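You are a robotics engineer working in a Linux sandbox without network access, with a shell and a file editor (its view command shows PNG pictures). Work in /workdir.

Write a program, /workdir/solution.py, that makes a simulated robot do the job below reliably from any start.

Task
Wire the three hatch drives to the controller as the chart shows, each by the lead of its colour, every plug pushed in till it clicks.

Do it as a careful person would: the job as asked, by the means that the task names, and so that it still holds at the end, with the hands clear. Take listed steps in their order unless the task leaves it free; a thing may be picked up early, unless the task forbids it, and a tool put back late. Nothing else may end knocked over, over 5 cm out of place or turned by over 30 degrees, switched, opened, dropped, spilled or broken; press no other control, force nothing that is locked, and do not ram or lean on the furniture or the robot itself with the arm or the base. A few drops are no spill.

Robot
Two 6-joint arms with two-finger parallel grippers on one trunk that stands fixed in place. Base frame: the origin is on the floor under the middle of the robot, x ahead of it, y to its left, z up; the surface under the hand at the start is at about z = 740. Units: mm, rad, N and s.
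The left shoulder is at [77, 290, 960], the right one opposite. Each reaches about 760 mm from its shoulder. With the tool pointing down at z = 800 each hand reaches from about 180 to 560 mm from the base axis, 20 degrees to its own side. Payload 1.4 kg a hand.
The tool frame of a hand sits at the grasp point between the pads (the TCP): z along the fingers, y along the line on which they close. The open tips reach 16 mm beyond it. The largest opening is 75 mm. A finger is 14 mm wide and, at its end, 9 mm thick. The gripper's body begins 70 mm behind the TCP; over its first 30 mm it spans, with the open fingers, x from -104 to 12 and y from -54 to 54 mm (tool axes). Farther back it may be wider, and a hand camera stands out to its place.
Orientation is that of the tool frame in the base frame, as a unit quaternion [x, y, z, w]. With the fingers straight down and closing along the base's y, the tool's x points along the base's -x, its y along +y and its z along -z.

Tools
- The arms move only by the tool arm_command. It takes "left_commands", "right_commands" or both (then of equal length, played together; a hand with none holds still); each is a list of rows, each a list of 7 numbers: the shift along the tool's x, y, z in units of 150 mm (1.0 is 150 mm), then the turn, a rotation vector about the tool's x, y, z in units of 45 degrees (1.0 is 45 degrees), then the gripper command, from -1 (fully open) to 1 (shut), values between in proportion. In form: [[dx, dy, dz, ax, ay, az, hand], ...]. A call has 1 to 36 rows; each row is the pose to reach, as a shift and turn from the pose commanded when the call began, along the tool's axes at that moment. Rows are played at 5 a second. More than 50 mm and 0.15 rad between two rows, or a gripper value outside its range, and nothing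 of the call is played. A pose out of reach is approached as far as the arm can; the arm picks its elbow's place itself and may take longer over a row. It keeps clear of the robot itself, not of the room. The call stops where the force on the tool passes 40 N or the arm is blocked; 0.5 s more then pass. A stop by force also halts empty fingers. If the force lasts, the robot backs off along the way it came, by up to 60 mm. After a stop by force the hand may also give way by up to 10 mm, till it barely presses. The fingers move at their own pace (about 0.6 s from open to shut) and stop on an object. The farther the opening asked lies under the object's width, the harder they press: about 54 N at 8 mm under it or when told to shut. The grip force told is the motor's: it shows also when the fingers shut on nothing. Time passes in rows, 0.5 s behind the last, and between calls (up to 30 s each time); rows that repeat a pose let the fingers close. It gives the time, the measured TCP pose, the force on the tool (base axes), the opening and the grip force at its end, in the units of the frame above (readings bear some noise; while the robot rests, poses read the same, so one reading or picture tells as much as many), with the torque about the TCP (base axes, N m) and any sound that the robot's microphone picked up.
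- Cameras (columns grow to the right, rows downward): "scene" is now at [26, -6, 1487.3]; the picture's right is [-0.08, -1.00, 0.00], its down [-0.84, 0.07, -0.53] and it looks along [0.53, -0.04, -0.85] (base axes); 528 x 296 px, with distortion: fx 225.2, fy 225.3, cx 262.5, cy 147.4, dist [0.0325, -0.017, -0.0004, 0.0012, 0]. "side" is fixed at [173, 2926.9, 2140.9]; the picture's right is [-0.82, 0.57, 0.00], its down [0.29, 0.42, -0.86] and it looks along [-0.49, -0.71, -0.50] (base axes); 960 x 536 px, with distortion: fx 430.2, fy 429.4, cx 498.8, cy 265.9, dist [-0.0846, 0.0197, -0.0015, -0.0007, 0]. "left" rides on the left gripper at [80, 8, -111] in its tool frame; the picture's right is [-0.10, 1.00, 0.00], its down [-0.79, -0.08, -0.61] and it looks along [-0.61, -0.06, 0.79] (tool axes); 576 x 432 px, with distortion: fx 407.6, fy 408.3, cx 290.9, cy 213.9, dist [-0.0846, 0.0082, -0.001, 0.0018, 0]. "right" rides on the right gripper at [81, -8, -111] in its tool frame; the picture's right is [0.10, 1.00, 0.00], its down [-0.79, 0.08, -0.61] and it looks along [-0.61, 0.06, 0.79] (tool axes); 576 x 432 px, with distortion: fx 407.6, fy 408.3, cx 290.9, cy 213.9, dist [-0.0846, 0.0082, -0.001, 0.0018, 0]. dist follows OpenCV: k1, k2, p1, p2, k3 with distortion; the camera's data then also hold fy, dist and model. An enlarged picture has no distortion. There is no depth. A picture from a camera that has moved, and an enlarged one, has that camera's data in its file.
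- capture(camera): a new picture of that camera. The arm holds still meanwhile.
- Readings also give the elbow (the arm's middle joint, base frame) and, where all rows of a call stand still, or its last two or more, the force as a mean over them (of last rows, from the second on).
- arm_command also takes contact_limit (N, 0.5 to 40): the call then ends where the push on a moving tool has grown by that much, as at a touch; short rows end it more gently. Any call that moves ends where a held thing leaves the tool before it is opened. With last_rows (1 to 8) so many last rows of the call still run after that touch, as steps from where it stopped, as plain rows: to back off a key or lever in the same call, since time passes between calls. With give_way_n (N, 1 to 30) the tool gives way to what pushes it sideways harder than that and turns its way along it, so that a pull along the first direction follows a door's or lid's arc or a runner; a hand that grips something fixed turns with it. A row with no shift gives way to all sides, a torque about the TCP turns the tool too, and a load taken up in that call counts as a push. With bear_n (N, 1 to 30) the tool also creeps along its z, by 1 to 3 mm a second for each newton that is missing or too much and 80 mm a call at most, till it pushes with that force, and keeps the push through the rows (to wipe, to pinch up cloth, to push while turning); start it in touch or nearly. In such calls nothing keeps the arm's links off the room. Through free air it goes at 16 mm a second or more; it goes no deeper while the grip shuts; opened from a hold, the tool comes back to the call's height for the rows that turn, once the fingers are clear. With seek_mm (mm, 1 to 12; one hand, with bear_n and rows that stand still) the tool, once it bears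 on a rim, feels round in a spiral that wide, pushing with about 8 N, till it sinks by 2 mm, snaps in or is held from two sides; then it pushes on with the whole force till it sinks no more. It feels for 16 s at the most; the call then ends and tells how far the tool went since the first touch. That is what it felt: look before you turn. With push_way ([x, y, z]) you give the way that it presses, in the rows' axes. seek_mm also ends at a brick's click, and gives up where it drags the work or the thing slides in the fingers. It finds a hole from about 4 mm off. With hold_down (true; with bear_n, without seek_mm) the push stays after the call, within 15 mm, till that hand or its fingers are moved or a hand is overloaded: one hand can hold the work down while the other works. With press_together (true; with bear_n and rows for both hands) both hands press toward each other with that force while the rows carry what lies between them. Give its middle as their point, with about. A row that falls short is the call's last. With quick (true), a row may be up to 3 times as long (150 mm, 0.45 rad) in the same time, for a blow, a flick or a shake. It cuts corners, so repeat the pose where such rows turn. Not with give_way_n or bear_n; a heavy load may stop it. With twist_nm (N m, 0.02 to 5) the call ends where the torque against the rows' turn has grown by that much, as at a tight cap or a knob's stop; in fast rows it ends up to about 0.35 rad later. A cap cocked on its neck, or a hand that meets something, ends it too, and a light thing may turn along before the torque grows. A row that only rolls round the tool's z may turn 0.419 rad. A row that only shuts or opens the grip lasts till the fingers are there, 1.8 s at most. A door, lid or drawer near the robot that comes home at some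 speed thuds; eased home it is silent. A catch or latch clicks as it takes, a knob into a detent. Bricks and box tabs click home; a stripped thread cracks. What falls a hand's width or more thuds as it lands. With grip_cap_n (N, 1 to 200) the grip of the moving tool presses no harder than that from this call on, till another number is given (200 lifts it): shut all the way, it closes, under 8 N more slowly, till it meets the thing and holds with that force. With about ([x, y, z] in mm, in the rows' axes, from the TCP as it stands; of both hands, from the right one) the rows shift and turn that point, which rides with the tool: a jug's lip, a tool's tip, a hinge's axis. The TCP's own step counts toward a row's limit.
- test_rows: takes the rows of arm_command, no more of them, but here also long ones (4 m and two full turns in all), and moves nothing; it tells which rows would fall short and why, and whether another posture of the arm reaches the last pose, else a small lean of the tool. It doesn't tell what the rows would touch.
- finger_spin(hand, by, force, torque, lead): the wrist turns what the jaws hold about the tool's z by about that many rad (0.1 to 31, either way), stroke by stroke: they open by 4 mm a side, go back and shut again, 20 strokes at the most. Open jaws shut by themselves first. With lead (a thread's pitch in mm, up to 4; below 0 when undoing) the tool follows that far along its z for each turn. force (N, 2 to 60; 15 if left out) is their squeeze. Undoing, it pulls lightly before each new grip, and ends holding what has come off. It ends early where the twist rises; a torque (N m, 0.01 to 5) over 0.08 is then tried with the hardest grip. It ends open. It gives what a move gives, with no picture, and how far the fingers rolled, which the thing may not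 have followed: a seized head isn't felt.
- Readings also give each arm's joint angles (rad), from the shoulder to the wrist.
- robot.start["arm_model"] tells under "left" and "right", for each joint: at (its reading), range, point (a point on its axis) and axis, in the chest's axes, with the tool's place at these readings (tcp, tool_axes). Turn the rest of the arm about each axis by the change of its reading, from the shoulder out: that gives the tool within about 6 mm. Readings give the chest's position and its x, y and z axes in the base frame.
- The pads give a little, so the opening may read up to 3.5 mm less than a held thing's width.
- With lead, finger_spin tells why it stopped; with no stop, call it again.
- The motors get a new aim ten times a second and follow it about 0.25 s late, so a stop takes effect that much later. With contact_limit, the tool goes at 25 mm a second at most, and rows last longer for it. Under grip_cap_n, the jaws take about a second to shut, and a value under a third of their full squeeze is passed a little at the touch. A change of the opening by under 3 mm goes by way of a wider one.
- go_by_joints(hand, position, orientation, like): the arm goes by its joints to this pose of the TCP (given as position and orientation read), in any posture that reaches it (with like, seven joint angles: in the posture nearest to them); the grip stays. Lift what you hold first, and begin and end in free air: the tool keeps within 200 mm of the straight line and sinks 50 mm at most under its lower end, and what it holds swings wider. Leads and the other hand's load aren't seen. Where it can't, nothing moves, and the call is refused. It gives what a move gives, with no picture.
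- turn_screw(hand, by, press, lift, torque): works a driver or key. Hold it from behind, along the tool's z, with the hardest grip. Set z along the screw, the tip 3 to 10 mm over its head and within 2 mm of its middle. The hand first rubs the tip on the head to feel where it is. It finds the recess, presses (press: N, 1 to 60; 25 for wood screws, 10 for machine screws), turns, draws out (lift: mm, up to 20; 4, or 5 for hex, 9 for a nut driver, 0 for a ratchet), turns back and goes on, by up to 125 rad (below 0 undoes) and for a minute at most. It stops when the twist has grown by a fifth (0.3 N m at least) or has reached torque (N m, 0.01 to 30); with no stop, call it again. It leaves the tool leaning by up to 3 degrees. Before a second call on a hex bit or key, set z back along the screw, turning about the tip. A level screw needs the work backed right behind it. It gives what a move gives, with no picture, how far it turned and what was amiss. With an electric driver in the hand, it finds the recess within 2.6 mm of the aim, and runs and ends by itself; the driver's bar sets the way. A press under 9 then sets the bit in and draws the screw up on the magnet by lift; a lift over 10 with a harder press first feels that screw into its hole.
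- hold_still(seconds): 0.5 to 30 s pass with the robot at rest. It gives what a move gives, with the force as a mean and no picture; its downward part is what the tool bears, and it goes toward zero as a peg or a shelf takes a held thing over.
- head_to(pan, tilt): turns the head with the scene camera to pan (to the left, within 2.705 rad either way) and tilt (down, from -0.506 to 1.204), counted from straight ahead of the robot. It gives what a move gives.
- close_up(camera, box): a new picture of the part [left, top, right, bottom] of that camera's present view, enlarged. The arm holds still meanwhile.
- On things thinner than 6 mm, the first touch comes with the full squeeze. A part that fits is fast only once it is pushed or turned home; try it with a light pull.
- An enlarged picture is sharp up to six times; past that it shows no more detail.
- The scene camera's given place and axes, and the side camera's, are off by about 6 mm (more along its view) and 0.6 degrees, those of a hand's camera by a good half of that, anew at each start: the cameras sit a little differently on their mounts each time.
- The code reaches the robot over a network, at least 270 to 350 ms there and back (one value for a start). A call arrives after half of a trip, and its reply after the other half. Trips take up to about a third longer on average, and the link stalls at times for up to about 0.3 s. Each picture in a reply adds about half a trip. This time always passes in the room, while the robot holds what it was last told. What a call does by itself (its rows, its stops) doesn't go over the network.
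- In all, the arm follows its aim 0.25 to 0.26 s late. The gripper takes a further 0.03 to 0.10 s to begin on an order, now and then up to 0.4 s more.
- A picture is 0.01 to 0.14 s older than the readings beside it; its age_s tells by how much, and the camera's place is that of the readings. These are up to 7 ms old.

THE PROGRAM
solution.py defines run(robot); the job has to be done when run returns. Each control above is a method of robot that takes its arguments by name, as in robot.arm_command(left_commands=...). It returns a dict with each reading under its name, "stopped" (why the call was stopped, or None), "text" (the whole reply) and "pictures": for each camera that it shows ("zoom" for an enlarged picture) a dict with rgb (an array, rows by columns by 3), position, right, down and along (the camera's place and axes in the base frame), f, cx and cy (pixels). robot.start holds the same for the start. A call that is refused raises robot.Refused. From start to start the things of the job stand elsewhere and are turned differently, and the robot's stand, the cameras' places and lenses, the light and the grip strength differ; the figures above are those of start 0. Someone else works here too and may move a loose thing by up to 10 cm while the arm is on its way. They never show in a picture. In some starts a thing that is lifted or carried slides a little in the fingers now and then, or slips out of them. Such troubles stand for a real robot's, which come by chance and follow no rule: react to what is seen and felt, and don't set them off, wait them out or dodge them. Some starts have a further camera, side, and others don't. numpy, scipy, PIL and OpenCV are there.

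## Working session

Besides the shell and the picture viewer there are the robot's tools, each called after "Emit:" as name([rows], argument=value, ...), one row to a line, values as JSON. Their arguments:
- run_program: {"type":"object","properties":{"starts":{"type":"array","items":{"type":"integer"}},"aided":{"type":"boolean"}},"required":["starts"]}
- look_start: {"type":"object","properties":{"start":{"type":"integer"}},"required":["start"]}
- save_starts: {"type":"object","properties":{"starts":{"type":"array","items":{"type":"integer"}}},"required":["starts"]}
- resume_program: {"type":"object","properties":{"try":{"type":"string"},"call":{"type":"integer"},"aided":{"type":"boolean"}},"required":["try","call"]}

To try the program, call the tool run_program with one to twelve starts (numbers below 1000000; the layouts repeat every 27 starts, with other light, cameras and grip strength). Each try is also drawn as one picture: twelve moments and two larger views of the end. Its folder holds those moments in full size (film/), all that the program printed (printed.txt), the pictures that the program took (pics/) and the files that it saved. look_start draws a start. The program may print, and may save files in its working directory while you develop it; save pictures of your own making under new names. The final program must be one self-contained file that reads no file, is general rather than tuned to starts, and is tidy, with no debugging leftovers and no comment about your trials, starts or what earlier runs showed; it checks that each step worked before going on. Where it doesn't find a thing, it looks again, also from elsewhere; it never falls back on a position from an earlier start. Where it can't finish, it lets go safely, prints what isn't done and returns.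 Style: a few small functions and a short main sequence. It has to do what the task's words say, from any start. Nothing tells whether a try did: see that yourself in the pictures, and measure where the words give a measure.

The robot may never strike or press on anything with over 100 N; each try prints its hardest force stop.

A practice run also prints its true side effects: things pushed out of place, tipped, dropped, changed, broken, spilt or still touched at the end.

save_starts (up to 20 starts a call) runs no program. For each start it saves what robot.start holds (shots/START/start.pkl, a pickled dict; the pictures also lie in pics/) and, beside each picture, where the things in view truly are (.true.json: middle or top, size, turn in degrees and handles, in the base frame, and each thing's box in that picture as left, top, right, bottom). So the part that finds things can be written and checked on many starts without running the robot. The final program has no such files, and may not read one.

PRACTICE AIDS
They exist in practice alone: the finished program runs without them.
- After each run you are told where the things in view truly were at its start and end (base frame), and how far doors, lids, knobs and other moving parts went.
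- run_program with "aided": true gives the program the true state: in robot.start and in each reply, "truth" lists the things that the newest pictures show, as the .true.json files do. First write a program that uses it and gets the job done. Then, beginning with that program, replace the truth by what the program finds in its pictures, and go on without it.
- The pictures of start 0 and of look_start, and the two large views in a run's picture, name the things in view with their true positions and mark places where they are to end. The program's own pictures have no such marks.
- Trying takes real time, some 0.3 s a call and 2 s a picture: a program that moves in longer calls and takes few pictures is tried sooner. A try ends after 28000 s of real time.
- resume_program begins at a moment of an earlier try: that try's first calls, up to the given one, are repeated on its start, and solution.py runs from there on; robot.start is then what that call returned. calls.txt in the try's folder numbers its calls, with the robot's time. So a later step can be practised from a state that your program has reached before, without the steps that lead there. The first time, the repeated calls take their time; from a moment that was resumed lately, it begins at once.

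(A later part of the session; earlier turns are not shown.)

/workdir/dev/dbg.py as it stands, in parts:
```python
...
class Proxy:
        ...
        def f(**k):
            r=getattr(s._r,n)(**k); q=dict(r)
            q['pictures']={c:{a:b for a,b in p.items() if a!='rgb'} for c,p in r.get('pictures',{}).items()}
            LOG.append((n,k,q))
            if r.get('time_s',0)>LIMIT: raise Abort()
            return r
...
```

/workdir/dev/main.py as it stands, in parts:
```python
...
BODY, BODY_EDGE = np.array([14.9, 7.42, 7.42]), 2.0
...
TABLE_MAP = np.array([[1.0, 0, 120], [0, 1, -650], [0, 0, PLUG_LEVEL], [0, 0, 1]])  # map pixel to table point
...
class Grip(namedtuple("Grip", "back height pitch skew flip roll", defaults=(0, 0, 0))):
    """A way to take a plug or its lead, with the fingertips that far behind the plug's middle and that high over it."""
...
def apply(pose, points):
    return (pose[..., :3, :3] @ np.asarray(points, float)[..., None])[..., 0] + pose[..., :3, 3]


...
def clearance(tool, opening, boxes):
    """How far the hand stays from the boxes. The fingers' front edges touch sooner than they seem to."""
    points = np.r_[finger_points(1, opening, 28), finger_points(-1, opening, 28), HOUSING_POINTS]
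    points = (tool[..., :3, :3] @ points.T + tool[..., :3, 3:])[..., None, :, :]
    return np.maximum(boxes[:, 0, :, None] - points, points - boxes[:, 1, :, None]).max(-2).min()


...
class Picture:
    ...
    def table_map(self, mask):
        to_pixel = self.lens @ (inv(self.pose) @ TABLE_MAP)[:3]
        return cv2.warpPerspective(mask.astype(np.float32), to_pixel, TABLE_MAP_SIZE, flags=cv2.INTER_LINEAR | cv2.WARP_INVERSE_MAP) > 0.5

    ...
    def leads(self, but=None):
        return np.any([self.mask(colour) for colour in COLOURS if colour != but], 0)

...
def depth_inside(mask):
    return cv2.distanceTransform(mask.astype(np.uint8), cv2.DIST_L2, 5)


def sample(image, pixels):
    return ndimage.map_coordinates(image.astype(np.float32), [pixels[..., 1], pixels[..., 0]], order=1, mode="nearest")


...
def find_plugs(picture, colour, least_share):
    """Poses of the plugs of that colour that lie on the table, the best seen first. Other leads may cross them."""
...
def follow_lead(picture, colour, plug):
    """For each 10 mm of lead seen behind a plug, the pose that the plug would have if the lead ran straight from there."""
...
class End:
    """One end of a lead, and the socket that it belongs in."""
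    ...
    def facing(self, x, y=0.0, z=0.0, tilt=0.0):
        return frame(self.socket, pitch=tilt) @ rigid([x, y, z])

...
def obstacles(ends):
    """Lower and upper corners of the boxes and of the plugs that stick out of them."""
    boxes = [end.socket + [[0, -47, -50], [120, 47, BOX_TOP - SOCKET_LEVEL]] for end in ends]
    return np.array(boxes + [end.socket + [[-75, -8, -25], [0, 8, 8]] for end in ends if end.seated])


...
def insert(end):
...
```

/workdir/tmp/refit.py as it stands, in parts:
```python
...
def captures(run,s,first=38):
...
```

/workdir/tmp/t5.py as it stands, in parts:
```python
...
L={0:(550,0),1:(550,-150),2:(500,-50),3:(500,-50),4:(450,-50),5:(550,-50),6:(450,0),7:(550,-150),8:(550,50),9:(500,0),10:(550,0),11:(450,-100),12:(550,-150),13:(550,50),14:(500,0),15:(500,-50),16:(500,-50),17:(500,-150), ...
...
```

```bash
cd /workdir; sed -n 700,1100p dev/main.py; cat dev/dbg.py; cat dev/build.sh
```

```text
    def facing(self, x, y=0.0, z=0.0, tilt=0.0):
        return frame(self.socket, pitch=tilt) @ rigid([x, y, z])

    def room_at(self, points):
        return sample(self.room, np.atleast_2d(points)[:, :2] - TABLE_MAP[:2, 2]).min()


def plan(left, right):
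    """The six ends, from the middle outward, so that the leads already plugged in run away from the next socket."""
    right.park()
    drives, controller = survey(left), survey(right)
    if drives.sockets()[-1][1] < controller.sockets()[0][1] + 30:
        raise Trouble("the drives could not be told from the controller")
    chart = read_chart(right, controller.sockets()[1])
    dbg.say("chart", chart)  #D
    ends = []
    for number, (colour, letter) in enumerate(chart):
        for seen, index, name in ((drives, number, f"drive {number + 1}"), (controller, "ABC".index(letter), f"controller {letter}")):
            socket = seen.sockets()[index]
            lies = next((place for place in seen.found(colour) if place[0] < socket[0] - 12), socket * [1, 1, 0] + [-120, 0, PLUG_LEVEL])
            ends.append(End(colour, name, seen.arm, socket, lies, seen.spots()))
        ends[-1].mate, ends[-2].mate = ends[-2:]
    middle = (drives.sockets()[-1][1] + controller.sockets()[0][1]) / 2
    return sorted(ends, key=lambda end: abs(end.socket[1] - middle))


def obstacles(ends):
    """Lower and upper corners of the boxes and of the plugs that stick out of them."""
    boxes = [end.socket + [[0, -47, -50], [120, 47, BOX_TOP - SOCKET_LEVEL]] for end in ends]
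    return np.array(boxes + [end.socket + [[-75, -8, -25], [0, 8, 8]] for end in ends if end.seated])


def sight(end, spot):
    """Look at a spot. If the plug is in view, note what lies round it and give what follow_lead gives."""
    arm = end.arm
    arm.opening = 75
    if arm.face(spot):
        picture = arm.look()
        dbg.show(picture, "find " + end.name)  #D
        for plug in find_plugs(picture, end.colour, 0.4):
            if plug[0, 3] < end.socket[0] - 10 and arm.sign * plug[1, 3] > -80:
                end.lies, end.room = plug[:3, 3], depth_inside(~picture.table_map(picture.leads(end.colour)))
                dbg.say(" found", plug[:3, 3], heading(plug), dbg.truth(end))  #D
                return follow_lead(picture, end.colour, plug)
    return None


def locate(end):
    """Look for the plug where it was last, then all over this arm's side of the table."""
    for spot in [end.lies] + sorted(end.spots, key=lambda spot: norm(spot - end.lies)):
        lead = sight(end, spot)
        if lead:
            return lead if norm(end.lies - spot) < 50 else sight(end, end.lies) or lead
    return None


def leeway(end, plug, grip, boxes):
    """How far the hand stays from the boxes on its way down, and the fingertips from the other leads."""
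    tool = plug @ grip.pose
    gap = clearance(np.array([raised(tool, height) for height in (0, 25, 50, 75)]), grip.opening, boxes)
    return gap, end.room_at(apply(tool, FINGERTIP + [*product((0, -8), (-14, -8, 0, 8, 14), [0])]))


def can_grip(end, plug, grip, boxes, gap, room=1, margin=0.05):
    tool = plug @ grip.pose
    return min(np.subtract(leeway(end, plug, grip, boxes), [gap, room])) >= 0 and all(end.arm.reaches(pose, margin) for pose in (tool, overhead(tool)))


def plugging_grip(end, plug, boxes):
    """A grip from behind that serves for plugging in, if the plug lies well for one."""
    grips = (PLUGGING._replace(pitch=pitch, skew=skew) for pitch in (40, 44) for skew in sorted(range(-20, 21, 4), key=abs))
    return next((grip for grip in grips if can_grip(end, plug, grip, boxes, 5)), None)


def close_on(arm, plug, grip):
    """Lower the open fingers and shut them. Tells how thick the thing between them is."""
    target, arm.opening = plug @ grip.pose, grip.opening
    arm.approach(raised(target, 17), DOWN, within=2)
    arm.advance((arm.tool() - target)[2, 3] * DOWN, pace=5)
    dbg.say(" down", (arm.tool() - target)[:3, 3])  #D
    if norm((arm.tool() - target)[:3, 3] * [1, 1, 0.5]) > 8:
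        raise Trouble("the fingers did not get down to the table")
    arm.open_to(0)
    dbg.say(" width", arm.read("grip_width"))  #D
    return arm.read("grip_width")


def awkwardness(end, plug, grip, boxes):
    gap, room = leeway(end, plug, grip, boxes)
    misses = sum(norm((plug @ grip.pose)[:2, 3] - miss[:2]) < 25 for miss in end.misses)
    return grip.back / 4 + abs(grip.skew) + 1.5 * abs(grip.roll) + grip.flip / 6 + 12 * max(0, 6 - gap) + 12 * max(0, 5 - room) + 25 * misses


def take_lead(end, lead, boxes):
    """Take a plug that lies badly, or its lead, from above, and draw it out from under the sockets."""
    arm = end.arm
    ways = list(product((15, 0, 30, -15), (0, 10, -10, 20, -20, 30, -30, 40, -40), (0, 180)))
    options = [(lead[0], Grip(4, -2 + max(0, abs(roll) - 15) / 3, *way, roll)) for way, roll in product(ways, (0, 8, -8, 15, -15, 24, -24))]
    options += [(lead[back], Grip(back, -9, *way)) for way, back in product(ways, lead) if back >= 50]
    for plug, grip in sorted(options, key=lambda option: awkwardness(end, *option, boxes)):
        if can_grip(end, plug, grip, boxes, -3, 0):
            dbg.say(" take", tuple(grip), np.array(leeway(end, plug, grip, boxes)), (plug @ grip.pose)[:3, 3])  #D
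            arm.opening = grip.opening
            arm.travel(raised(plug @ grip.pose, 30))
            if close_on(arm, centre_on(arm.look(), end.colour, plug, grip.back), grip) < EMPTY_GRIP:
                raise Trouble("the fingers missed the lead")
            dbg.snap(arm, "took")  #D
            arm.hold = grip.hold
            arm.move(raised(arm.tool(), 10, lean=35), pace=10)
            return arm.rise()
    raise Trouble("the plug lies out of reach")


def pick(end, plug, grip, boxes):
    """Bring the open fingers over the plug, measure it from there, and take it."""
    arm = end.arm
    for _ in range(3):
        above = raised(plug @ grip.pose, 30)
        if norm((above - arm.tool())[:3] * [40, 40, 40, 1]) < 14:
            break
        arm.opening = grip.opening
        arm.travel(above)
        dbg.store(plug=plug, colour=end.colour, kind="hover", arm=arm)  #D
        plug, roll, share = fit_lying_plug(arm.zoom(plug[:3, 3], 75), end.colour, plug)
        dbg.keep(f"hover {end.name}"); dbg.say(" hover", tuple(grip)[2:], plug[:3, 3], heading(plug), "tilt", np.degrees(plug[2, :2]), f"{share:.2f}", dbg.truth(end))  #D
        if share < 0.4:
            raise Trouble("the plug was not where it had been seen")
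        rolled = grip._replace(roll=np.clip(roll - np.clip(roll, -17, 17), -20, 20))
        grip = rolled if can_grip(end, plug, rolled, boxes, 1, 0, 0.02) else plugging_grip(end, plug, boxes)
        if grip is None:
            raise Trouble("the plug lies badly")
    if not SQUARE_GRIP[0] < close_on(arm, plug, grip) < SQUARE_GRIP[1]:
        raise Trouble("the fingers did not close squarely on the plug")
    arm.hold = grip.hold
    arm.rise()


def check_hold(end):
    """The plug must sit firmly in the fingers, and so that they stay clear of the box when it is home."""
    arm = end.arm
    if arm.read("grip_width") < SQUARE_GRIP[0]:
        raise Trouble("the plug slipped out of the fingers")
    along, _, height = apply(inv(arm.hold), FINGERTIP)
    home = end.facing(-BODY[0]) @ inv(arm.hold)
    firm = arm.read("grip_width") < SQUARE_GRIP[1] and along > -18 and height < 2
    if not (firm and clearance(home, 2 * BODY[1], obstacles([end])) > 1.8 and arm.reaches(home, 0.01)):
        raise Trouble("the plug needs a new grip")


def measure_hold(end):
    """See how the plug sits in the fingers now: first its place, then its tilt."""
    arm, tool = end.arm, end.arm.tool()
    picture = arm.zoom(arm.held(), 60)
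    dbg.store(plug=tool @ arm.hold, colour=end.colour, kind="hold", arm=arm, after=True)  #D
    plug, _ = fit_plug(picture, end.colour, tool @ arm.hold, [4, 0.5, 4, 0.7, 0.7, 0.7], 5)
    plug, share = fit_plug(picture, end.colour, plug, [2, 0.3, 2, 0.5, 4, 0.5], 2)
    dbg.keep(f"hold {end.name}", 1); dbg.say(" hold tip", apply(inv(inv(tool) @ plug), FINGERTIP), "pitch", np.degrees(np.arcsin((inv(tool) @ plug)[2, 0])), f"{share:.2f}", "tilt", np.degrees(plug[2, 0]))  #D
    if share < 0.15:
        raise Trouble("the plug is not seen in the fingers")
    arm.hold = inv(tool) @ plug
    check_hold(end)


def measure_socket(end, spread, reach):
    """See where the socket is now. Tells how much of its ring was in view."""
    arm = end.arm
    picture = arm.zoom(end.socket, 65)
    dbg.store(socket=end.socket, colour=end.colour, kind="ring", arm=arm, after=True)  #D
    socket, share = fit_ring(picture, end.socket, spread, reach)
    dbg.keep(f"ring {end.name}"); dbg.say(" ring", socket, f"{share:.2f} rel", arm.held() - socket, dbg.truth(end, True))  #D
    if share > 0.25:
        end.socket = socket
    return share


def line_up(end, tilt):
    """Bring the pin just before the socket. From a little below, the ring shows between the fingers."""
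    arm = end.arm
    for _ in range(3):
        arm.approach(end.facing(-47, 0, -5, tilt) @ inv(arm.hold), AHEAD, within=2.5)
        measure_hold(end)
        measure_socket(end, [0.7, 2, 2], 3)
        if norm(arm.held() - end.facing(-47, 0, -5, tilt)[:3, 3]) < 5:
            break
    arm.approach(end.facing(-31, tilt=tilt) @ inv(arm.hold), AHEAD, within=1.3)


def press_home(end):
    """Slide the pin in and push, twice, since the click comes a little before the stop. Tells whether it clicked."""
    arm = end.arm
    arm.sounds.clear()
    dbg.say(" before", arm.held() - end.socket, dbg.peek(end))  #D
    arm.advance((end.socket[0] - 22 - arm.held()[0]) * AHEAD, pace=2.5)
    dbg.say(" slid", arm.held() - end.socket, dbg.peek(end))  #D
    arm.push(end.socket, depth=8.5, force=16)
    dbg.say(" first", dbg.peek(end))  #D
    arm.push(end.socket, depth=1.5, force=21)
    dbg.say(" second", dbg.peek(end))  #D
    return any("snap" in sound or "click" in sound for sound in arm.sounds)


def insert(end):
    arm = end.arm
    check_hold(end)
    for aside in (-22, 22, -38):
        arm.travel(end.facing(-55, arm.sign * aside, 60) @ inv(arm.hold))
        measure_hold(end)
        if measure_socket(end, [5, 5, 4], 8) > 0.6:
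            break
    for tilt in (0, 3, 1.5):
        line_up(end, tilt)
        if press_home(end):
            end.seated, end.lies = True, np.r_[end.socket[:2] - [60, 0], PLUG_LEVEL]
            return
    raise Trouble("the plug did not click")


def resting_place(end, boxes):
    """A free spot at which the plug can be gripped well. A slack lead swings it round, so each time it is laid farther out."""
    arm = end.arm
    usual, taut = max(arm.sign * end.socket[1], arm.sign * end.lies[1]) - 15, arm.sign * end.mate.lies[1] + LEAD_LENGTH - 80
    spot = np.array([end.socket[0] - 95, max(usual, min(usual + 70 * end.rests, taut)), PLUG_LEVEL])
    plugs = [(frame((spot + [x, y, 0]) * [1, arm.sign, 1], arm.sign * (55 + yaw)), norm([x, y, 1.5 * yaw]))
             for x, y, yaw in product(range(-50, 21, 10), range(-120, 21, 20), (0, -15, 15, -30, 30, 45))]
    plugs = [plug for plug, _ in sorted(plugs, key=lambda option: option[1] + 4 * max(0, 30 - end.room_at(option[0][:3, 3])))]
    for good, plug in product((True, False), plugs):
        tool = plug @ inv(arm.hold)
        if (not good or can_grip(end, plug, PLUGGING, boxes, 12, 0, 0.15)) and clearance(tool, 30, boxes) > 8 and arm.reaches(tool):
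            return plug
    return plugs[0]


def let_go(end, boxes):
    """Release the plug, on the table unless it is in its socket, and take the hand away."""
    arm = end.arm
    end.misses = (*end.misses, arm.tool()[:3, 3]) if arm.hold is None else ()
    if not end.seated and arm.hold is not None and arm.read("grip_width") > EMPTY_GRIP:
        if arm.tool()[2, 3] < BOX_TOP:
            arm.move(rigid(-25 * AHEAD) @ arm.tool(), pace=8)
        plug = resting_place(end, boxes)
        dbg.say(" put down", plug[:3, 3], heading(plug))  #D
        arm.travel(raised(plug, 15) @ inv(arm.hold))
        arm.move(raised(plug, 2) @ inv(arm.hold), pace=4)
        end.lies, end.rests = plug[:3, 3], end.rests + 1
    arm.open_to(max(arm.opening, 28))
    arm.rise()


def plug_in(end, lead, boxes):
    """Plug it in if it lies well; else take it up, to be laid down better."""
    grip = plugging_grip(end, lead[0], boxes) if len(end.misses) < 2 else None
    if grip is None:
        return take_lead(end, lead, boxes)
    pick(end, lead[0], grip, boxes)
    insert(end)


def attempt(step, end, ends):
    """Find the plug, try a step with it, and let go. Tells whether it was found."""
    dbg.say(end.colour, end.name, "try", step.__name__, "t", end.arm.readings["time_s"])  #D
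    lead, boxes = locate(end), obstacles(ends)
    if lead is None:
        dbg.say("TROUBLE not found")  #D
        print(f"{end.colour} plug for {end.name}: not found")
        return False
    try:
        step(end, lead, boxes)
    except (Trouble, end.arm.robot.Refused) as trouble:
        print(f"{end.colour} plug for {end.name}: {trouble}")
        dbg.say("TROUBLE", trouble)  #D
    let_go(end, boxes)
    return True


def still_seated(end):
    place = end.facing(-BODY[0])
    if not end.arm.face(place[:3, 3], 260, (20, 10, 30, 0)):
        return True
    plug, share = fit_plug(end.arm.zoom(place[:3, 3], 90), end.colour, place, [5, 5, 2, 2, 2, 2], 6)
    dbg.keep(f"check {end.name}"); dbg.say("check", end.name, plug[:3, 3] - end.socket, f"{share:.2f}", dbg.truth(end, True))  #D
    return share > 0.3


def in_turn(ends, arms):
    """The ends one by one, each with the other arm out of the way."""
    for end in ends:
        next(arm for arm in arms if arm is not end.arm).park()
        yield end


def wire(ends, arms):
    """Plugs that lie close under the sockets are drawn back first, before others stick out over them."""
    for end in in_turn([end for end in ends if end.socket[0] - end.lies[0] < 70], arms):
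        for _ in range(3):
            if not attempt(take_lead, end, ends) or end.rests:
                break
    for _ in range(3):
        for end in in_turn([end for end in ends if not end.seated], arms):
            for _ in range(7):
                if not attempt(plug_in, end, ends) or end.seated:
                    break
        for end in in_turn(sorted((end for end in ends if end.seated), key=lambda end: end.socket[1]), arms):
            end.seated = still_seated(end)
        if all(end.seated for end in ends):
            return


@dbg.wrap  #D
def run(robot):
    arms, ends = (Arm(robot, "left"), Arm(robot, "right")), []
    try:
        ends = plan(*arms)
        wire(ends, arms)
    except (Trouble, robot.Refused) as trouble:
        print(f"Stopped: {trouble}")
    for arm in arms:
        with suppress(robot.Refused):
            arm.park()
    missing = [f"{end.colour} lead to {end.name}" for end in ends if not end.seated] if ends else ["all three leads"]
    print("Not done: " + ", ".join(missing) if missing else "All six plugs clicked home.")
import pickle, time, traceback, numpy as np, cv2
from scipy.spatial.transform import Rotation
np.set_printoptions(precision=1,suppress=True,linewidth=220)
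STOP=None; LIMIT=1500; STORE=[]
class Abort(BaseException): pass
LOG=[]; TILES=[]; FITS=[]; OUT=[]; ECHO=False
class Proxy:
    def __init__(s,robot): s._r=robot; s.start=robot.start; s.Refused=robot.Refused; LOG.append(('start',{},robot.start))
    def __getattr__(s,n):
        def f(**k):
            r=getattr(s._r,n)(**k); q=dict(r)
            q['pictures']={c:{a:b for a,b in p.items() if a!='rgb'} for c,p in r.get('pictures',{}).items()}
            LOG.append((n,k,q))
            if r.get('time_s',0)>LIMIT: raise Abort()
            return r
        return f
def say(*a):
    t=f'{len(LOG)-1:3d} '+' '.join(f'{v:.1f}' if isinstance(v,float) else str(v) for v in a); OUT.append(t)
    if ECHO: print(t)
    if STOP and a[0]==STOP: raise Abort()
def truth(end,rel=False):
    for n,k,r in LOG[::-1]:
        if n in('capture','close_up'):
            ts=[t for t in r.get('truth',[]) if t['name']==end.colour+' plug']
            if not ts: return ''
            ref=end.socket if rel else end.lies
            t=min(ts,key=lambda t:np.linalg.norm(np.array(t['centre'])-ref))
            return f"T{np.array(t['centre']).astype(int)} {t['tilt']}"
def fit(p,model,edges,share): FITS.append((p,model,edges,share)); del FITS[:-6]
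def tile(im,label):
    im=cv2.resize(im,(384,288),interpolation=cv2.INTER_AREA); cv2.putText(im,f'{len(LOG)-1} {label}',(3,14),0,.5,(0,255,255),1); TILES.append(im)
def show(p,label): tile(p.rgb[...,::-1].copy(),label)
def patch(p):
    n=patch.n=getattr(patch,'n',-1)+1; TILES[-1][-48:,n%3*62:n%3*62+60]=cv2.resize(p,(60,48))[...,None]
def store(arm,after=False,**k): STORE.append(dict(k,call=len(LOG)-1 if after else len(LOG),side=arm.side,errors=arm.errors.copy(),readings={a:b for a,b in arm.readings.items() if a not in('pictures','truth')},hold=arm.hold))
def peek(end):
    if 'truth' not in LOG[0][2]: return ''
    end.arm.zoom(end.arm.held(),60); return truth(end,True)
def keep(label,last=6):
    if not FITS: return
    p=FITS[-1][0]; im=p.rgb[...,::-1].copy()
    for q,m,e,s in FITS[-last:]:
        if q is p:
            for a in m: cv2.circle(im,tuple(np.round(a).astype(int).tolist()),1,(255,0,255),-1)
            for a in e: cv2.circle(im,tuple(np.round(a).astype(int).tolist()),1,(0,255,0),-1)
    tile(im,label)
def reply(arm):
    r=arm.readings
    odd=[l for l in r['text'].splitlines() if not l.startswith(('time_s','left_','right_','left joints','right joints','chest','head pan','stops so'))]
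    if odd: say('   !',' | '.join(odd)[:200])
def moved(arm,tool,within,k):
    if 1: say('   mv',k,(arm.tool()-tool)[:3,3],np.degrees(Rotation.from_matrix(arm.tool()[:3,:3]@tool[:3,:3].T).as_rotvec()))
def save(prefix=''):
    open(prefix+'trace.txt','w').write('\n'.join(OUT)+'\n')
    for k in range(0,len(TILES),20):
        t=TILES[k:k+20]; t+=[t[0]*0]*(-len(t)%5); cv2.imwrite(f'{prefix}dbg{k//20}.jpg',np.vstack([np.hstack(t[i:i+5]) for i in range(0,len(t),5)]))
def wrap(run):
    def go(robot):
        for l in(LOG,TILES,FITS,OUT,STORE): l.clear()
        t=time.process_time()
        try: run(Proxy(robot))
        except Abort: say('ABORT'); print('ABORT')
        except Exception: say(traceback.format_exc()); raise
        finally:
            say('cpu',time.process_time()-t,'time',max(r.get('time_s',0) for _,_,r in LOG))
            if not ECHO: pickle.dump(LOG,open('log.pkl','wb')); pickle.dump(STORE,open('store.pkl','wb')); save()
    return go
def snap(arm,label): show(arm.look(),label)
#!/bin/bash
# build.sh dev|final
cd /workdir
if [ "$1" = final ]; then grep -v '#D$' dev/main.py > solution.py; else cp dev/main.py solution.py; fi
python3 -c "import solution" && wc -l solution.py
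```

```bash
cd /workdir; cp dev/main.py dev/main_032.py; bash dev/build.sh final; grep -n dbg solution.py
```

```text
986 solution.py
```

Emit:
run_program(starts=[100,101])

```text
start 100: the program ran to its end; ended at 606 s after 238 calls; force stops 0; side effects: none; picture: runs/033_start100/film.png
truly, at the start (base frame, mm): red lead middle [344.0, 28.0, 744.0]; red plug middle [356.0, 320.0, 747.0], turned -165.0 degrees; red plug middle [366.0, -266.0, 747.0], turned -114.0 degrees; yellow lead middle [245.0, 161.0, 743.0]; yellow plug middle [260.0, -142.0, 747.0], turned 131.0 degrees; blue lead middle [335.0, 143.0, 743.0]; blue plug middle [381.0, -153.0, 747.0], turned -71.0 degrees
truly, at the end (base frame, mm): red lead middle [373.0, 157.0, 766.0]; red plug middle [434.0, 429.0, 782.0], turned -83.0 degrees; red plug middle [433.0, -113.0, 782.0], turned 114.0 degrees; yellow lead middle [356.0, 43.0, 757.0]; yellow plug middle [433.0, 285.0, 782.0], turned 163.0 degrees; yellow plug middle [434.0, -180.0, 782.0], turned -93.0 degrees; blue lead middle [384.0, 132.0, 759.0]; blue plug middle [433.0, -50.0, 782.0], turned 90.0 degrees
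All six plugs clicked home.

start 101: the program ran to its end; ended at 533 s after 212 calls; force stops 0; side effects: none; picture: runs/033_start101/film.png
truly, at the start (base frame, mm): red lead middle [366.0, -160.0, 744.0]; red plug middle [392.0, 129.0, 747.0], turned -11.0 degrees; red plug middle [440.0, -447.0, 747.0], turned 180.0 degrees; yellow lead middle [396.0, -162.0, 743.0]; yellow plug middle [437.0, 137.0, 747.0], turned -131.0 degrees; yellow plug middle [359.0, -462.0, 747.0], turned -87.0 degrees; blue lead middle [476.0, -59.0, 743.0]; blue plug middle [468.0, 244.0, 747.0], turned -60.0 degrees; blue plug middle [479.0, -363.0, 747.0], turned -122.0 degrees
truly, at the end (base frame, mm): red lead middle [482.0, -43.0, 777.0]; red plug middle [533.0, 229.0, 782.0], turned -89.0 degrees; red plug middle [534.0, -314.0, 782.0], turned -109.0 degrees; yellow lead middle [438.0, -147.0, 754.0]; yellow plug middle [533.0, 85.0, 782.0], turned 137.0 degrees; blue lead middle [386.0, -124.0, 755.0]; blue plug middle [534.0, -60.0, 782.0], turned 81.0 degrees; blue plug middle [534.0, -250.0, 782.0], turned 105.0 degrees
All six plugs clicked home.
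```

```bash
cd /workdir; cat tmp/tr.sh; cat tmp/caps.py; bash tmp/tr.sh 032 70 200 | head -50
```

```text
#!/bin/bash
# tr.sh RUN START : one line for each attempt
grep -v -E '  mv|  roll| ring | before | slid | first | second | hover |pressed|snap|blocked|check|sockets|chart|joints allow' /workdir/runs/$1_start$2/trace.txt | cut -c1-110 | sed 's/^ *//' | awk '/ try /{printf "\n"} {printf "%s | ",$0}' | sed 's/| [0-9]* \+/| /g; s/  */ /g; s/ 747\.[0-9]*\]/]/g; s/controller/c/; s/ pitch [-0-9.]* [0-9.]* tilt [-0-9.]*//g; s/\.[0-9]*//g' | cut -c1-${3:-300}; echo
import sys; sys.path.insert(0,'tmp')
from refit import *
run,s,lo,hi=sys.argv[1],*map(int,sys.argv[2:5])
for i,a,p,T in captures(run,s,lo):
    if i<=hi and len(dbg.TILES)<20:
        im=p.rgb[...,::-1].copy(); im=cv2.resize(im,(384,288),interpolation=cv2.INTER_AREA); cv2.putText(im,str(i),(3,14),0,.5,(0,255,255),1); dbg.TILES.append(im)
mont()

38 blue drive 3 try take_lead t 56 | found [441 316] 85 T[438 315 747] 90 | take (4, -2, 15, 0, 0, 0) [11 91] [441 314 762] | centre -0 7 | down [-1 0 -0] | width 13 | put down [408 301] 55 | 
55 red c B try take_lead t 116 | found [ 469 -382 747 ] -82 T[ 469 -382 747] 90 | take (4, -2, 15, 0, 0, 0) [15 46] [ 468 -380 762 ] | centre 1 7 | down [-1 0 -1 ] | width 13 | put down [ 375 -387] -5
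72 blue drive 3 try plug_in t 157 | found [405 325] 78 T[400 322 749] 84 | down [-0 0 0] | width 13 | hold tip [-11 -0 -3] | hold tip [-11 -0 -3] | 
100 blue c A try plug_in t 199 | found [ 329 -267] -103 T[ 327 -268 747] 90 | down [ 0 -0 -0] | width 13 | hold tip [-11 -0 -5] | hold tip [-11 -0 -5] | 
128 red c B try plug_in t 310 | found [ 488 -273] -112 T[ 485 -277 753] 68 | found [ 487 -277] -112 T[ 485 -277 753] 68 | take (180, -9, -15, 0, 180, 0) [2 0 ] [ 488 -108 752] | TROUBLE the lead was n
139 red c B try plug_in t 340 | found [ 487 -278] -112 T[ 485 -277 753] 68 | take (180, -9, -15, -10, 180, 0) [0 0] [ 490 -109 752] | TROUBLE the lead was not where it had been seen | 
146 red c B try plug_in t 366 | found [ 487 -278] -112 T[ 485 -277 753] 68 | take (180, -9, -15, -10, 180, 0) [-0 0 ] [ 491 -109 752] | TROUBLE the lead was not where it had been seen | 
153 red c B try plug_in t 392 | found [ 487 -278] -112 T[ 485 -277 753] 68 | take (180, -9, -15, 0, 180, 0) [1 0 ] [ 490 -109 752] | TROUBLE the lead was not where it had been seen | 
160 red c B try plug_in t 420 | found [ 487 -278] -112 T[ 485 -277 753] 68 | take (180, -9, -15, -10, 180, 0) [-0 0 ] [ 491 -109 752] | TROUBLE the lead was not where it had been seen | 
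167 red c B try plug_in t 449 | found [ 487 -278] -112 T[ 485 -277 753] 68 | take (180, -9, -15, 0, 180, 0) [1 0 ] [ 490 -110 752] | TROUBLE the lead was not where it had been seen | 
174 red c B try plug_in t 478 | found [ 487 -278] -112 T[ 485 -277 753] 68 | take (180, -9, -15, 0, 180, 0) [-0 0] [ 491 -110 752] | ! stopped in row 5 (right hand): the force on the tool passed its l
181 yellow c C try plug_in t 509 | found [ 414 -341 747 ] -105 T[ 414 -341 747] 90 | down [-0 0 -0] | width 13 | hold tip [-13 -0 -5] | hold tip [-14 -0 -5] | TROUBLE the plug is not seen in the finge
203 yellow c C try plug_in t 566 | found [ 403 -328 747 ] -46 T[ 402 -328 747] 90 | down [-1 0 -0 ] | width 13 | hold tip [-13 -0 -5] | hold tip [-14 -0 -5] | TROUBLE the plug is not seen in the finge
225 yellow c C try plug_in t 620 | found [ 405 -320 747 ] -38 T[ 404 -320 747] 90 | down [-1 -0 -1] | width 13 | hold tip [-12 -0 -6] | hold tip [-15 -0 -5] | TROUBLE the plug is not seen in the finge
247 yellow c C try plug_in t 675 | found [ 406 -310 746] -34 T[ 405 -311 747] 90 | down [-1 0 -0] | width 13 | hold tip [-13 -0 -6] | hold tip [-13 -0 -6] | TROUBLE the plug is not seen in the fingers
269 yellow c C try plug_in t 729 | found [ 406 -302 746] -28 T[ 404 -303 748] 90 | down [-2 -0 -0] | width 13 | hold tip [-12 -0 -6] | hold tip [-12 -0 -7 ] | TROUBLE the plug is not seen in the finge
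291 yellow c C try plug_in t 783 | found [ 407 -296 746] -23 T[ 405 -297 748] 90 | down [-2 0 -0] | width 13 | hold tip [-13 0 -6] | hold tip [-12 0 -6] | TROUBLE the plug is not seen in the fingers |
313 yellow c C try plug_in t 836 | found [ 406 -289 746] -22 T[ 404 -289 747] 90 | down [-0 0 -0] | width 13 | hold tip [-13 -0 -4] | hold tip [-14 -0 -4] | TROUBLE the plug is not seen in the fingers
337 yellow drive 2 try plug_in t 257 | found [314 245] 94 T[309 243 747] 90 | TROUBLE the plug lies badly | ! left hand out of reach, approached as far as the arm can: row 5 (row 5: joint 6 at its end
344 yellow drive 2 try plug_in t 917 | found [313 245] 95 T[309 243 747] 90 | take (4, -2, -15, 0, 0, 0) [129 62] [313 251 759] | centre -1 8 | down [ 0 -0 0] | width 13 | put down [399 250] 70 | 
362 yellow drive 2 try plug_in t 965 | found [411 264] 73 T[406 262 751] 78 | down [ 1 -1 -0 ] | width 13 | hold tip [-12 0 -4] | TROUBLE the plug needs a new grip | put down [409 269] 55 | 
378 yellow drive 2 try plug_in t 1006 | found [414 281] 69 T[409 278 751] 79 | down [ 0 -0 -0] | width 13 | hold tip [-12 -0 -3] | hold tip [-12 -0 -2] | 
409 red drive 1 try plug_in t 1067 | found [403 242] 66 T[399 239 747] 90 | down [ 0 -0 0] | width 13 | hold tip [-12 -0 -4] | TROUBLE the plug needs a new grip | put down [410 317] 55 | 
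427 red drive 1 try plug_in t 1113 | found [405 318] 52 T[402 315 748] 90 | down [-0 -0 -1] | width 13 | hold tip [-14 0 -5] | hold tip [-16 -0 -5] | 
464 red c B try plug_in t 1180 | found [ 459 -206] -98 T[ 456 -210 755] 57 | found [ 461 -209] -104 T[ 456 -210 755] 57 | take (4, -2, 0, 0, 0, 0) [ 5 65 ] [ 460 -211 761] | centre -4 6 | down [-0 1 -
485 red c B try plug_in t 1250 | found [ 405 -200] -77 T[ 401 -201 750] 81 | down [-0 0 -0] | width 13 | hold tip [-12 -0 -3] | TROUBLE the plug needs a new grip | put down [ 405 -200] -55 | 
502 red c B try plug_in t 1296 | found [ 401 -201 746] -55 T[ 398 -200 750] 90 | down [-0 0 -0] | width 13 | hold tip [-12 -0 -5] | hold tip [-12 -0 -5] | 
529 yellow c C try plug_in t 1351 | found [ 411 -292 747 ] -58 T[ 410 -292 747] 90 | down [ 0 -0 0] | width 13 | hold tip [-11 -0 -4] | hold tip [-12 -0 -4] | cpu 176 time 1434 | 
```

```bash
cd /workdir; python3 tmp/caps.py 032 70 50 132
```

```text
(no output)
```

View /workdir/tmp/m.png

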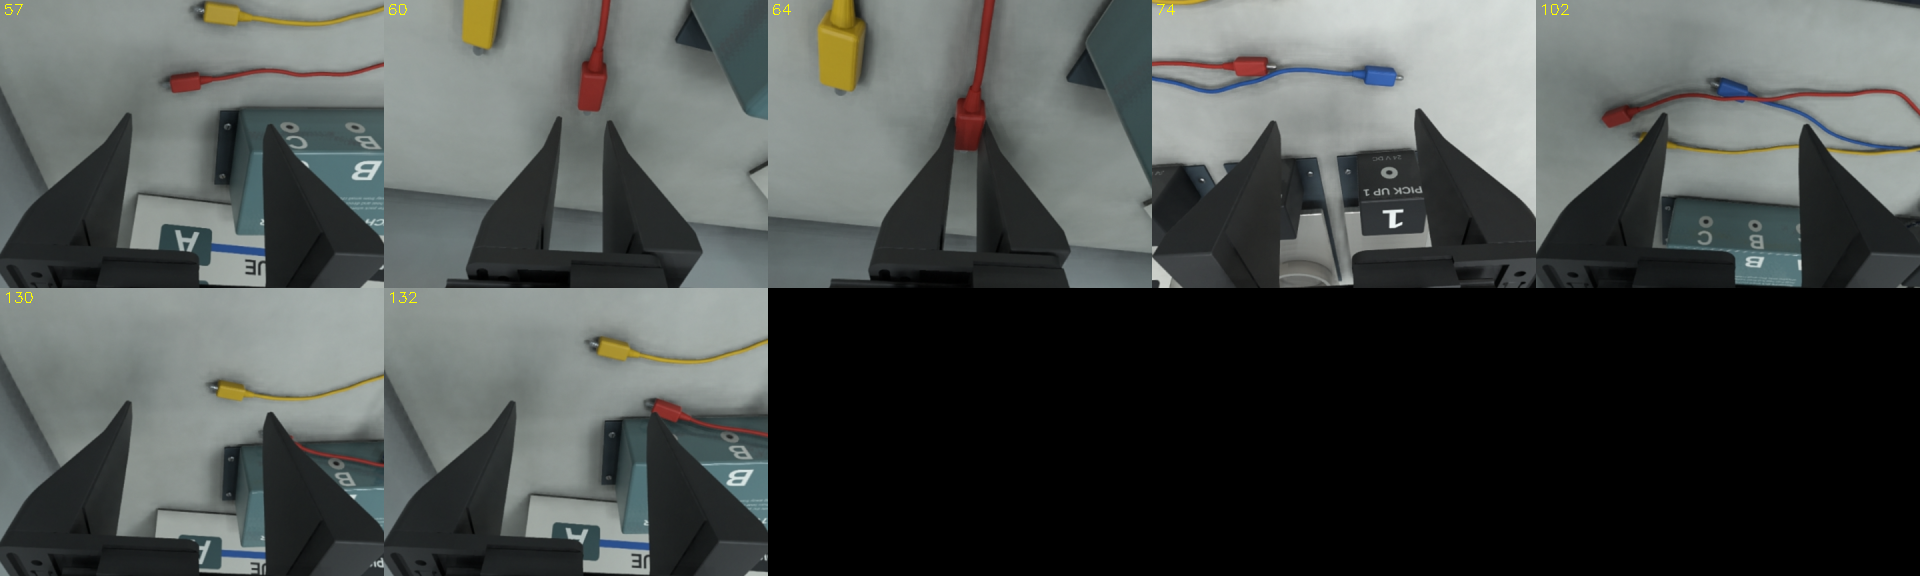

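```bash
cd /workdir; cat tmp/refit.py; cat tmp/fl.py; cat tmp/final.py; ls runs | sed 's/_.*//' | sort | uniq -c | tail -8; du -sh runs; df -h . | tail -1
```

```text
import sys,pickle,glob,json,time,collections; sys.path.insert(0,'dev'); sys.path.insert(0,'tmp')
import main; from main import *
import dbg
from t5 import L
class R: pass
def items(run,s,kinds):
    d=f'runs/{run}_start{s}'; log=pickle.load(open(d+'/log.pkl','rb')); rob=R(); rob.start=log[0][2]; A={h:Arm(rob,h) for h in('left','right')}
    zs=sorted(glob.glob(d+'/pics/*_zoom.png'),key=lambda f:int(f.split('/')[-1].split('_')[0])); calls=[i for i,l in enumerate(log) if l[0]=='close_up']
    assert len(zs)==len(calls),(len(zs),len(calls))
    F=dict(zip(calls,zs))
    for it in pickle.load(open(d+'/store.pkl','rb')):
        if it['kind'] in kinds and it['call'] in F:
            a=A[it['side']]; a.errors=it['errors']; a.readings=it['readings']; a.hold=it['hold']; r=log[it['call']][2]
            it['arm']=a; it['truth']=[t for t in r.get('truth',[]) if t['name']==it['colour']+' plug']
            it['pic']=lambda a=a,r=r,it=it:Picture(dict(r['pictures']['zoom'],rgb=cv2.imread(F[it['call']])[...,::-1].copy()),a)
            yield it
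def mont(name='tmp/m.png',n=5):
    t=dbg.TILES[:20]; t+=[t[0]*0]*(-len(t)%n); cv2.imwrite(name,np.vstack([np.hstack(t[i:i+n]) for i in range(0,len(t),n)]))
def captures(run,s,first=38):
    d=f'runs/{run}_start{s}'; log=pickle.load(open(d+'/log.pkl','rb')); rob=R(); rob.start=log[0][2]; A={h:Arm(rob,h) for h in('left','right')}
    for it in pickle.load(open(d+'/store.pkl','rb')): A[it['side']].errors=it['errors']
    fs=sorted((f for f in glob.glob(d+'/pics/*.png') if f.endswith(('_left.png','_right.png')) and not f.split('/')[-1].startswith('000')),key=lambda f:int(f.split('/')[-1].split('_')[0]))
    calls=[i for i,l in enumerate(log) if l[0]=='capture']; assert len(fs)==len(calls),(len(fs),len(calls)); F=dict(zip(calls,fs))
    for i,(n,k,r) in enumerate(log):
        if n=='arm_command':
            for a in A.values(): a.readings.update(r)
        if n=='capture' and i>=first:
            a=A[k['camera']]
            yield i,a,Picture(dict(r['pictures'][a.side],rgb=cv2.imread(F[i])[...,::-1].copy()),a),r.get('truth',[])
import sys; sys.path.insert(0,'tmp')
from refit import *
want={63:{175:'yellow',192:'yellow',207:'yellow',323:'blue',343:'blue',350:'blue',410:'blue',147:'red'},78:{83:'blue',103:'blue',114:'blue',121:'blue',59:'blue',44:'red',267:'yellow',284:'yellow',221:'yellow'}}
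for s,W in want.items():
  for i,a,p,T in captures('030',s):
    if i in W:
        F=[f for f in find_plugs(p,W[i],0.4) if f[0,3]<L[s%27][0]-12]
        if not F: print('none',s,i); continue
        lead=follow_lead(p,W[i],F[0]); im=p.rgb[...,::-1].copy()
        for b,q in lead.items():
            u=p.project(apply(q,[[-b,-4,-3],[-b,4,-3]])).astype(int); cv2.line(im,tuple(u[0].tolist()),tuple(u[1].tolist()),(0,255,0),1)
        dbg.TILES.append(im[:250])
t=dbg.TILES[:18]; t+=[t[0]*0]*(-len(t)%3); cv2.imwrite('tmp/m.png',np.vstack([np.hstack(t[i:i+3]) for i in range(0,len(t),3)]))
import pickle,glob,sys; sys.path.insert(0,'dev'); sys.path.insert(0,'tmp')
import numpy as np
from t5 import L
for f in sorted(glob.glob(f'runs/{sys.argv[1]}_*/log.pkl')):
    s=int(f.split('start')[1].split('/')[0]); face,y0=L[s%27]; log=pickle.load(open(f,'rb')); last={}
    for n,k,r in log[-22:]:
        if n in('capture','close_up'):
            for t in r.get('truth',[]):
                if t['name'].endswith('plug'): last[t['name'][0],int(t['centre'][1]-y0>0)]=t
    print(s,' '.join(f"{k[0]}{k[1]}:{t['centre'][0]-face:.1f},{t['centre'][1]-y0:.1f},{t['centre'][2]:.1f},{t['tilt']}" for k,t in sorted(last.items())))
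print(t)
     12 026
      1 027
      2 028
     12 029
     12 030
     12 031
     12 032
      2 033
4.7G	runs
/dev/vda        252G  6.3G   75G   8% /
```

```bash
cd /workdir; cat > tmp/cov.py <<'E'
import sys,re; sys.path.insert(0,'tmp')
from refit import *
for run in sys.argv[1:]:
  for d in sorted(glob.glob(f'runs/{run}_start*')):
    s=int(d.split('start')[1]); W={}; cur=None
    for l in open(d+'/trace.txt'):
        m=re.match(r'\s*(\d+) (red|yellow|blue) (\w+ \w) try (\w+)',l)
        if m: cur=m.groups()[1:]
        m=re.match(r'\s*(\d+)  found',l)
        if m: W[int(m[1])]=cur
    out=[]
    for i,a,p,T in captures(run,s):
        if i in W:
            c=W[i][0]; F=[f for f in find_plugs(p,c,0.4) if f[0,3]<L[s%27][0]-10]
            if not F: continue
            room=depth_inside(~p.table_map(p.leads(c))); lead=follow_lead(p,c,F[0])
            pts=[(b,apply(F[0],[-b,0,0])) for b in range(-24,30,3)]
            ks=sorted(k for k in lead if k)
            P=np.array([pts[-1][1]]+[apply(lead[k],[-k,0,0]) for k in ks]); B=np.array([27]+ks)
            pts+=[(b,np.array([np.interp(b,B,P[:,j]) for j in range(3)])) for b in range(30,min(B[-1],130),2)]
            cov=[b for b,q in pts if sample(room,(q[None,:2]-TABLE_MAP[:2,2]))[0]<0.7]
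            if cov: out.append(f'{i}:{c[0]}{W[i][1][-1]}:{W[i][2][0]}:{cov[0]}-{cov[-1]}')
    print(run,s,len(W),' '.join(out),flush=True)
E
python3 tmp/cov.py 029 030 032
```

```text
029 28 14 232:r1:p:3-9 239:r1:p:-15--9 246:r1:p:-18--9
029 33 11 94:bA:p:68-82 149:yC:p:90-92 192:y2:p:102-106 209:y2:p:128-128
029 34 7 116:rB:p:110-112
029 35 9 
029 37 8 
029 38 14 142:rB:p:72-72
029 39 11 
029 41 19 103:bA:p:-24--24 237:yC:p:120-126 289:r1:p:86-90 345:bA:p:42-120 362:bA:p:76-80 377:bA:p:88-90 393:bA:p:108-112
029 46 10 208:r1:p:84-118
029 47 7 
029 51 12 
029 53 9 
030 28 0 
030 38 13 143:rB:p:66-68
030 39 10 143:rB:p:48-50
030 41 12 205:yC:p:118-122 279:r1:p:112-124
030 58 10 
030 61 10 114:rB:p:126-128
030 63 21 56:bA:t:98-112 117:bA:p:100-110 175:yC:p:-3-82 192:yC:p:6-70 207:yC:p:66-70
030 72 9 98:rB:p:66-72
030 73 9 200:r1:p:84-122
030 75 9 112:rB:p:102-102 130:rB:p:108-108
030 78 19 366:b3:p:106-112
030 80 10 
032 55 13 
032 59 9 93:rB:p:116-118
032 60 11 175:yC:p:74-76 222:y2:p:90-92
032 62 9 
032 63 37 59:bA:t:98-112 121:bA:p:96-110 176:yC:p:-12-84 178:yC:p:-18-84 185:yC:p:-21-82 192:yC:p:-21-82 199:yC:p:-21-84 206:yC:p:-21-84 213:yC:p:-21-80 231:yC:p:18-70 248:y2:p:98-112 316:bA:p:122-128 318:bA:p:128-128 369:yC:p:128-128 390:yC:p:-24-48 408:yC:p:9-128 467:yC:p:52-64 474:yC:p:52-68 481:yC:p:54-68 488:yC:p:52-70 495:yC:p:52-64 502:yC:p:52-64 522:r1:p:-6-27 524:r1:p:18-27
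032 64 9 123:yC:p:66-72
032 66 16 161:rB:p:3-3 179:rB:p:30-32 195:rB:p:100-102 211:rB:p:96-98 227:rB:p:92-96
032 70 30 102:bA:p:21-32 411:r1:p:82-90
032 74 8 
032 78 14 156:rB:p:124-126 158:rB:p:122-124
032 79 12 
032 90 15 57:bA:t:102-112 118:bA:p:96-104 174:yC:p:-12-82 176:yC:p:-24-80
```

```bash
cd /workdir; diff dev/main_030.py dev/main.py | grep -n -i -E 'PLUGGING =|clearance\(home' ; for r in 029 030 032; do echo $r; grep -h -B1 'needs a new grip' runs/${r}_*/trace.txt | grep -v -E 'TROUBLE|--' | cut -c1-90 | sed 's/^ *[0-9]* *//' | tr '\n' ';' | sed 's/hold tip//g; s/  */ /g'; echo; grep -h 'hold tip' runs/${r}_*/trace.txt | sed 's/.*\[//; s/\].*//' | awk '{n++; a+=$1; b+=$1*$1; c+=$3; d+=$3*$3} END{print n, a/n, sqrt(b/n-(a/n)^2), c/n, sqrt(d/n-(c/n)^2)}'; grep -h TROUBLE runs/${r}_*/trace.txt | sed 's/.*TROUBLE//' | sort | uniq -c; done
```

```text
029
 [-9.6 -2.8 -5.6] pitch 36.3 0.37 tilt 3.7; [-18.4 -0.8 -1.8] pitch 34.9 0.31 tilt 0.9; [-25.2 -1.1 -2.1] pitch 44.4 0.33 tilt -3.8; [ 4.4 0.2 -7.2] pitch 45.7 0.36 tilt -4.7;
153 -11.6627 2.79036 -4.48562 1.19593
      2  not found
      2  the fingers did not get down to the table
      3  the fingers missed the lead
      2  the lead was not where it had been seen
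      4  the plug needs a new grip
030
 [-19.2 0.5 -2.9] pitch 38.9 0.34 tilt 0.8; [-10. -0.7 -2.9] pitch 36.4 0.39 tilt 3.3; [-10.6 -0.1 -4.8] pitch 37.3 0.37 tilt 3.0; [-12. -0.2 -5.8] pitch 36.6 0.31 tilt 2.8; [-6.6 -0.6 -5.5] pitch 29.6 0.36 tilt 10.0; [-7.9 0.4 -4.5] pitch 33.9 0.38 tilt 5.8; [-8.1 -0.4 -5. ] pitch 40.0 0.39 tilt -0.4; [-3.2 1.5 -8. ] pitch 42.1 0.24 tilt -3.3;width 18.0; [-10.6 -0.6 -7.1] pitch 39.2 0.27 tilt 1.3;
148 -13.3655 2.26336 -4.15338 0.987997
      2  the fingers did not close on the plug alone
      1  the fingers missed the lead
      6  the lead was not where it had been seen
     10  the plug needs a new grip
      1  the plug slipped out of the fingers
032
 [-13. -0.5 -3.4] pitch 34.1 0.33 tilt 2.4; [-8.9 -0.3 -5.3] pitch 37.8 0.33 tilt 1.6; [-3.3 -0.1 -5.2] pitch 24.4 0.20 tilt 15.3; [-8.8 -0.4 -4.3] pitch 40.4 0.42 tilt -0.3; [-8.2 2.8 -7.9] pitch 36.3 0.32 tilt 3.5; [-8.2 2.6 -3.8] pitch 40.5 0.44 tilt -0.8; [-10.9 2.6 -5.2] pitch 34.9 0.36 tilt 4.5; [-13.2 2.1 -3.1] pitch 35.1 0.39 tilt 5.3; [-8.3 0.3 -6.7] pitch 40.8 0.30 tilt -1.8; [-12.1 0.3 -4.1] pitch 33.6 0.37 tilt 6.8; [-12.3 -0.2 -4.3] pitch 35.6 0.33 tilt 4.4; [-12.1 -0.2 -3.9] pitch 36.2 0.33 tilt 3.7; [-2. 1.2 -8. ] pitch 41.4 0.27 tilt -3.6; [-11.3 -0.2 -4.6] pitch 36.7 0.34 tilt 3.7; [-11.8 -0.3 -3.1] pitch 36.8 0.36 tilt 3.6; [-10.2 0.2 -5.8] pitch 39.0 0.31 tilt -0.1; [-6.5 -0. -5.5] pitch 41.6 0.37 tilt -0.3; [-8.9 -0.2 -3.4] pitch 39.5 0.40 tilt 0.6; [-8.7 -0.1 -7.9] pitch 38.8 0.26 tilt 0.3;
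188 -12.8888 2.11508 -4.69202 1.20464
      1  the fingers missed the lead
     22  the lead was not where it had been seen
      8  the plug is not seen in the fingers
      1  the plug lies badly
     19  the plug needs a new grip
```

```bash
cd /workdir; grep -n -E 'PLUGGING =|clearance\(home' dev/main_029.py dev/main_030.py | cut -c1-200; cat > tmp/cl.py <<'E'
import sys; sys.path.insert(0,'dev')
from main import *
sock=np.array([500,0,782.]); e=End('red','x',None,sock,sock,[])
for pitch in (33,35,36,38,40,44):
    print(pitch,[round(float(clearance(e.facing(-BODY[0])@Grip(b,-4.5,pitch).pose,14.8,obstacles([e]))),1) for b in (8,9,10,11,12,13,14)])
E
python3 tmp/cl.py; grep -h -E 'did not click' runs/02[4-9]_*/trace.txt runs/03*_*/trace.txt | wc -l; grep -l -E 'did not click' runs/02[4-9]_*/trace.txt
```

```text
dev/main_029.py:91:PLUGGING = Grip(11.5, -4.5, 40)
dev/main_029.py:838:    if not (firm and clearance(home, 2 * BODY[1], obstacles([end])) > -1 and arm.reaches(home, 0.01)):
dev/main_030.py:94:PLUGGING = Grip(12.5, -4.5, 40)
dev/main_030.py:839:    if not (firm and clearance(home, 2 * BODY[1], obstacles([end])) > 1.8 and arm.reaches(home, 0.01)):
33 [-3.6, -2.6, -1.6, -1.5, -0.9, 0.1, 0.8]
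35 [-2.3, -1.3, -0.6, -0.4, 0.6, 1.6, 1.8]
36 [-1.6, -0.6, -0.1, 0.3, 1.3, 2.3, 2.3]
38 [-0.2, 0.7, 0.8, 1.8, 2.8, 3.2, 3.8]
40 [1.3, 1.6, 2.3, 3.3, 4.0, 4.4, 5.4]
44 [3.4, 4.4, 5.4, 5.7, 6.7, 7.7, 8.1]
0
```

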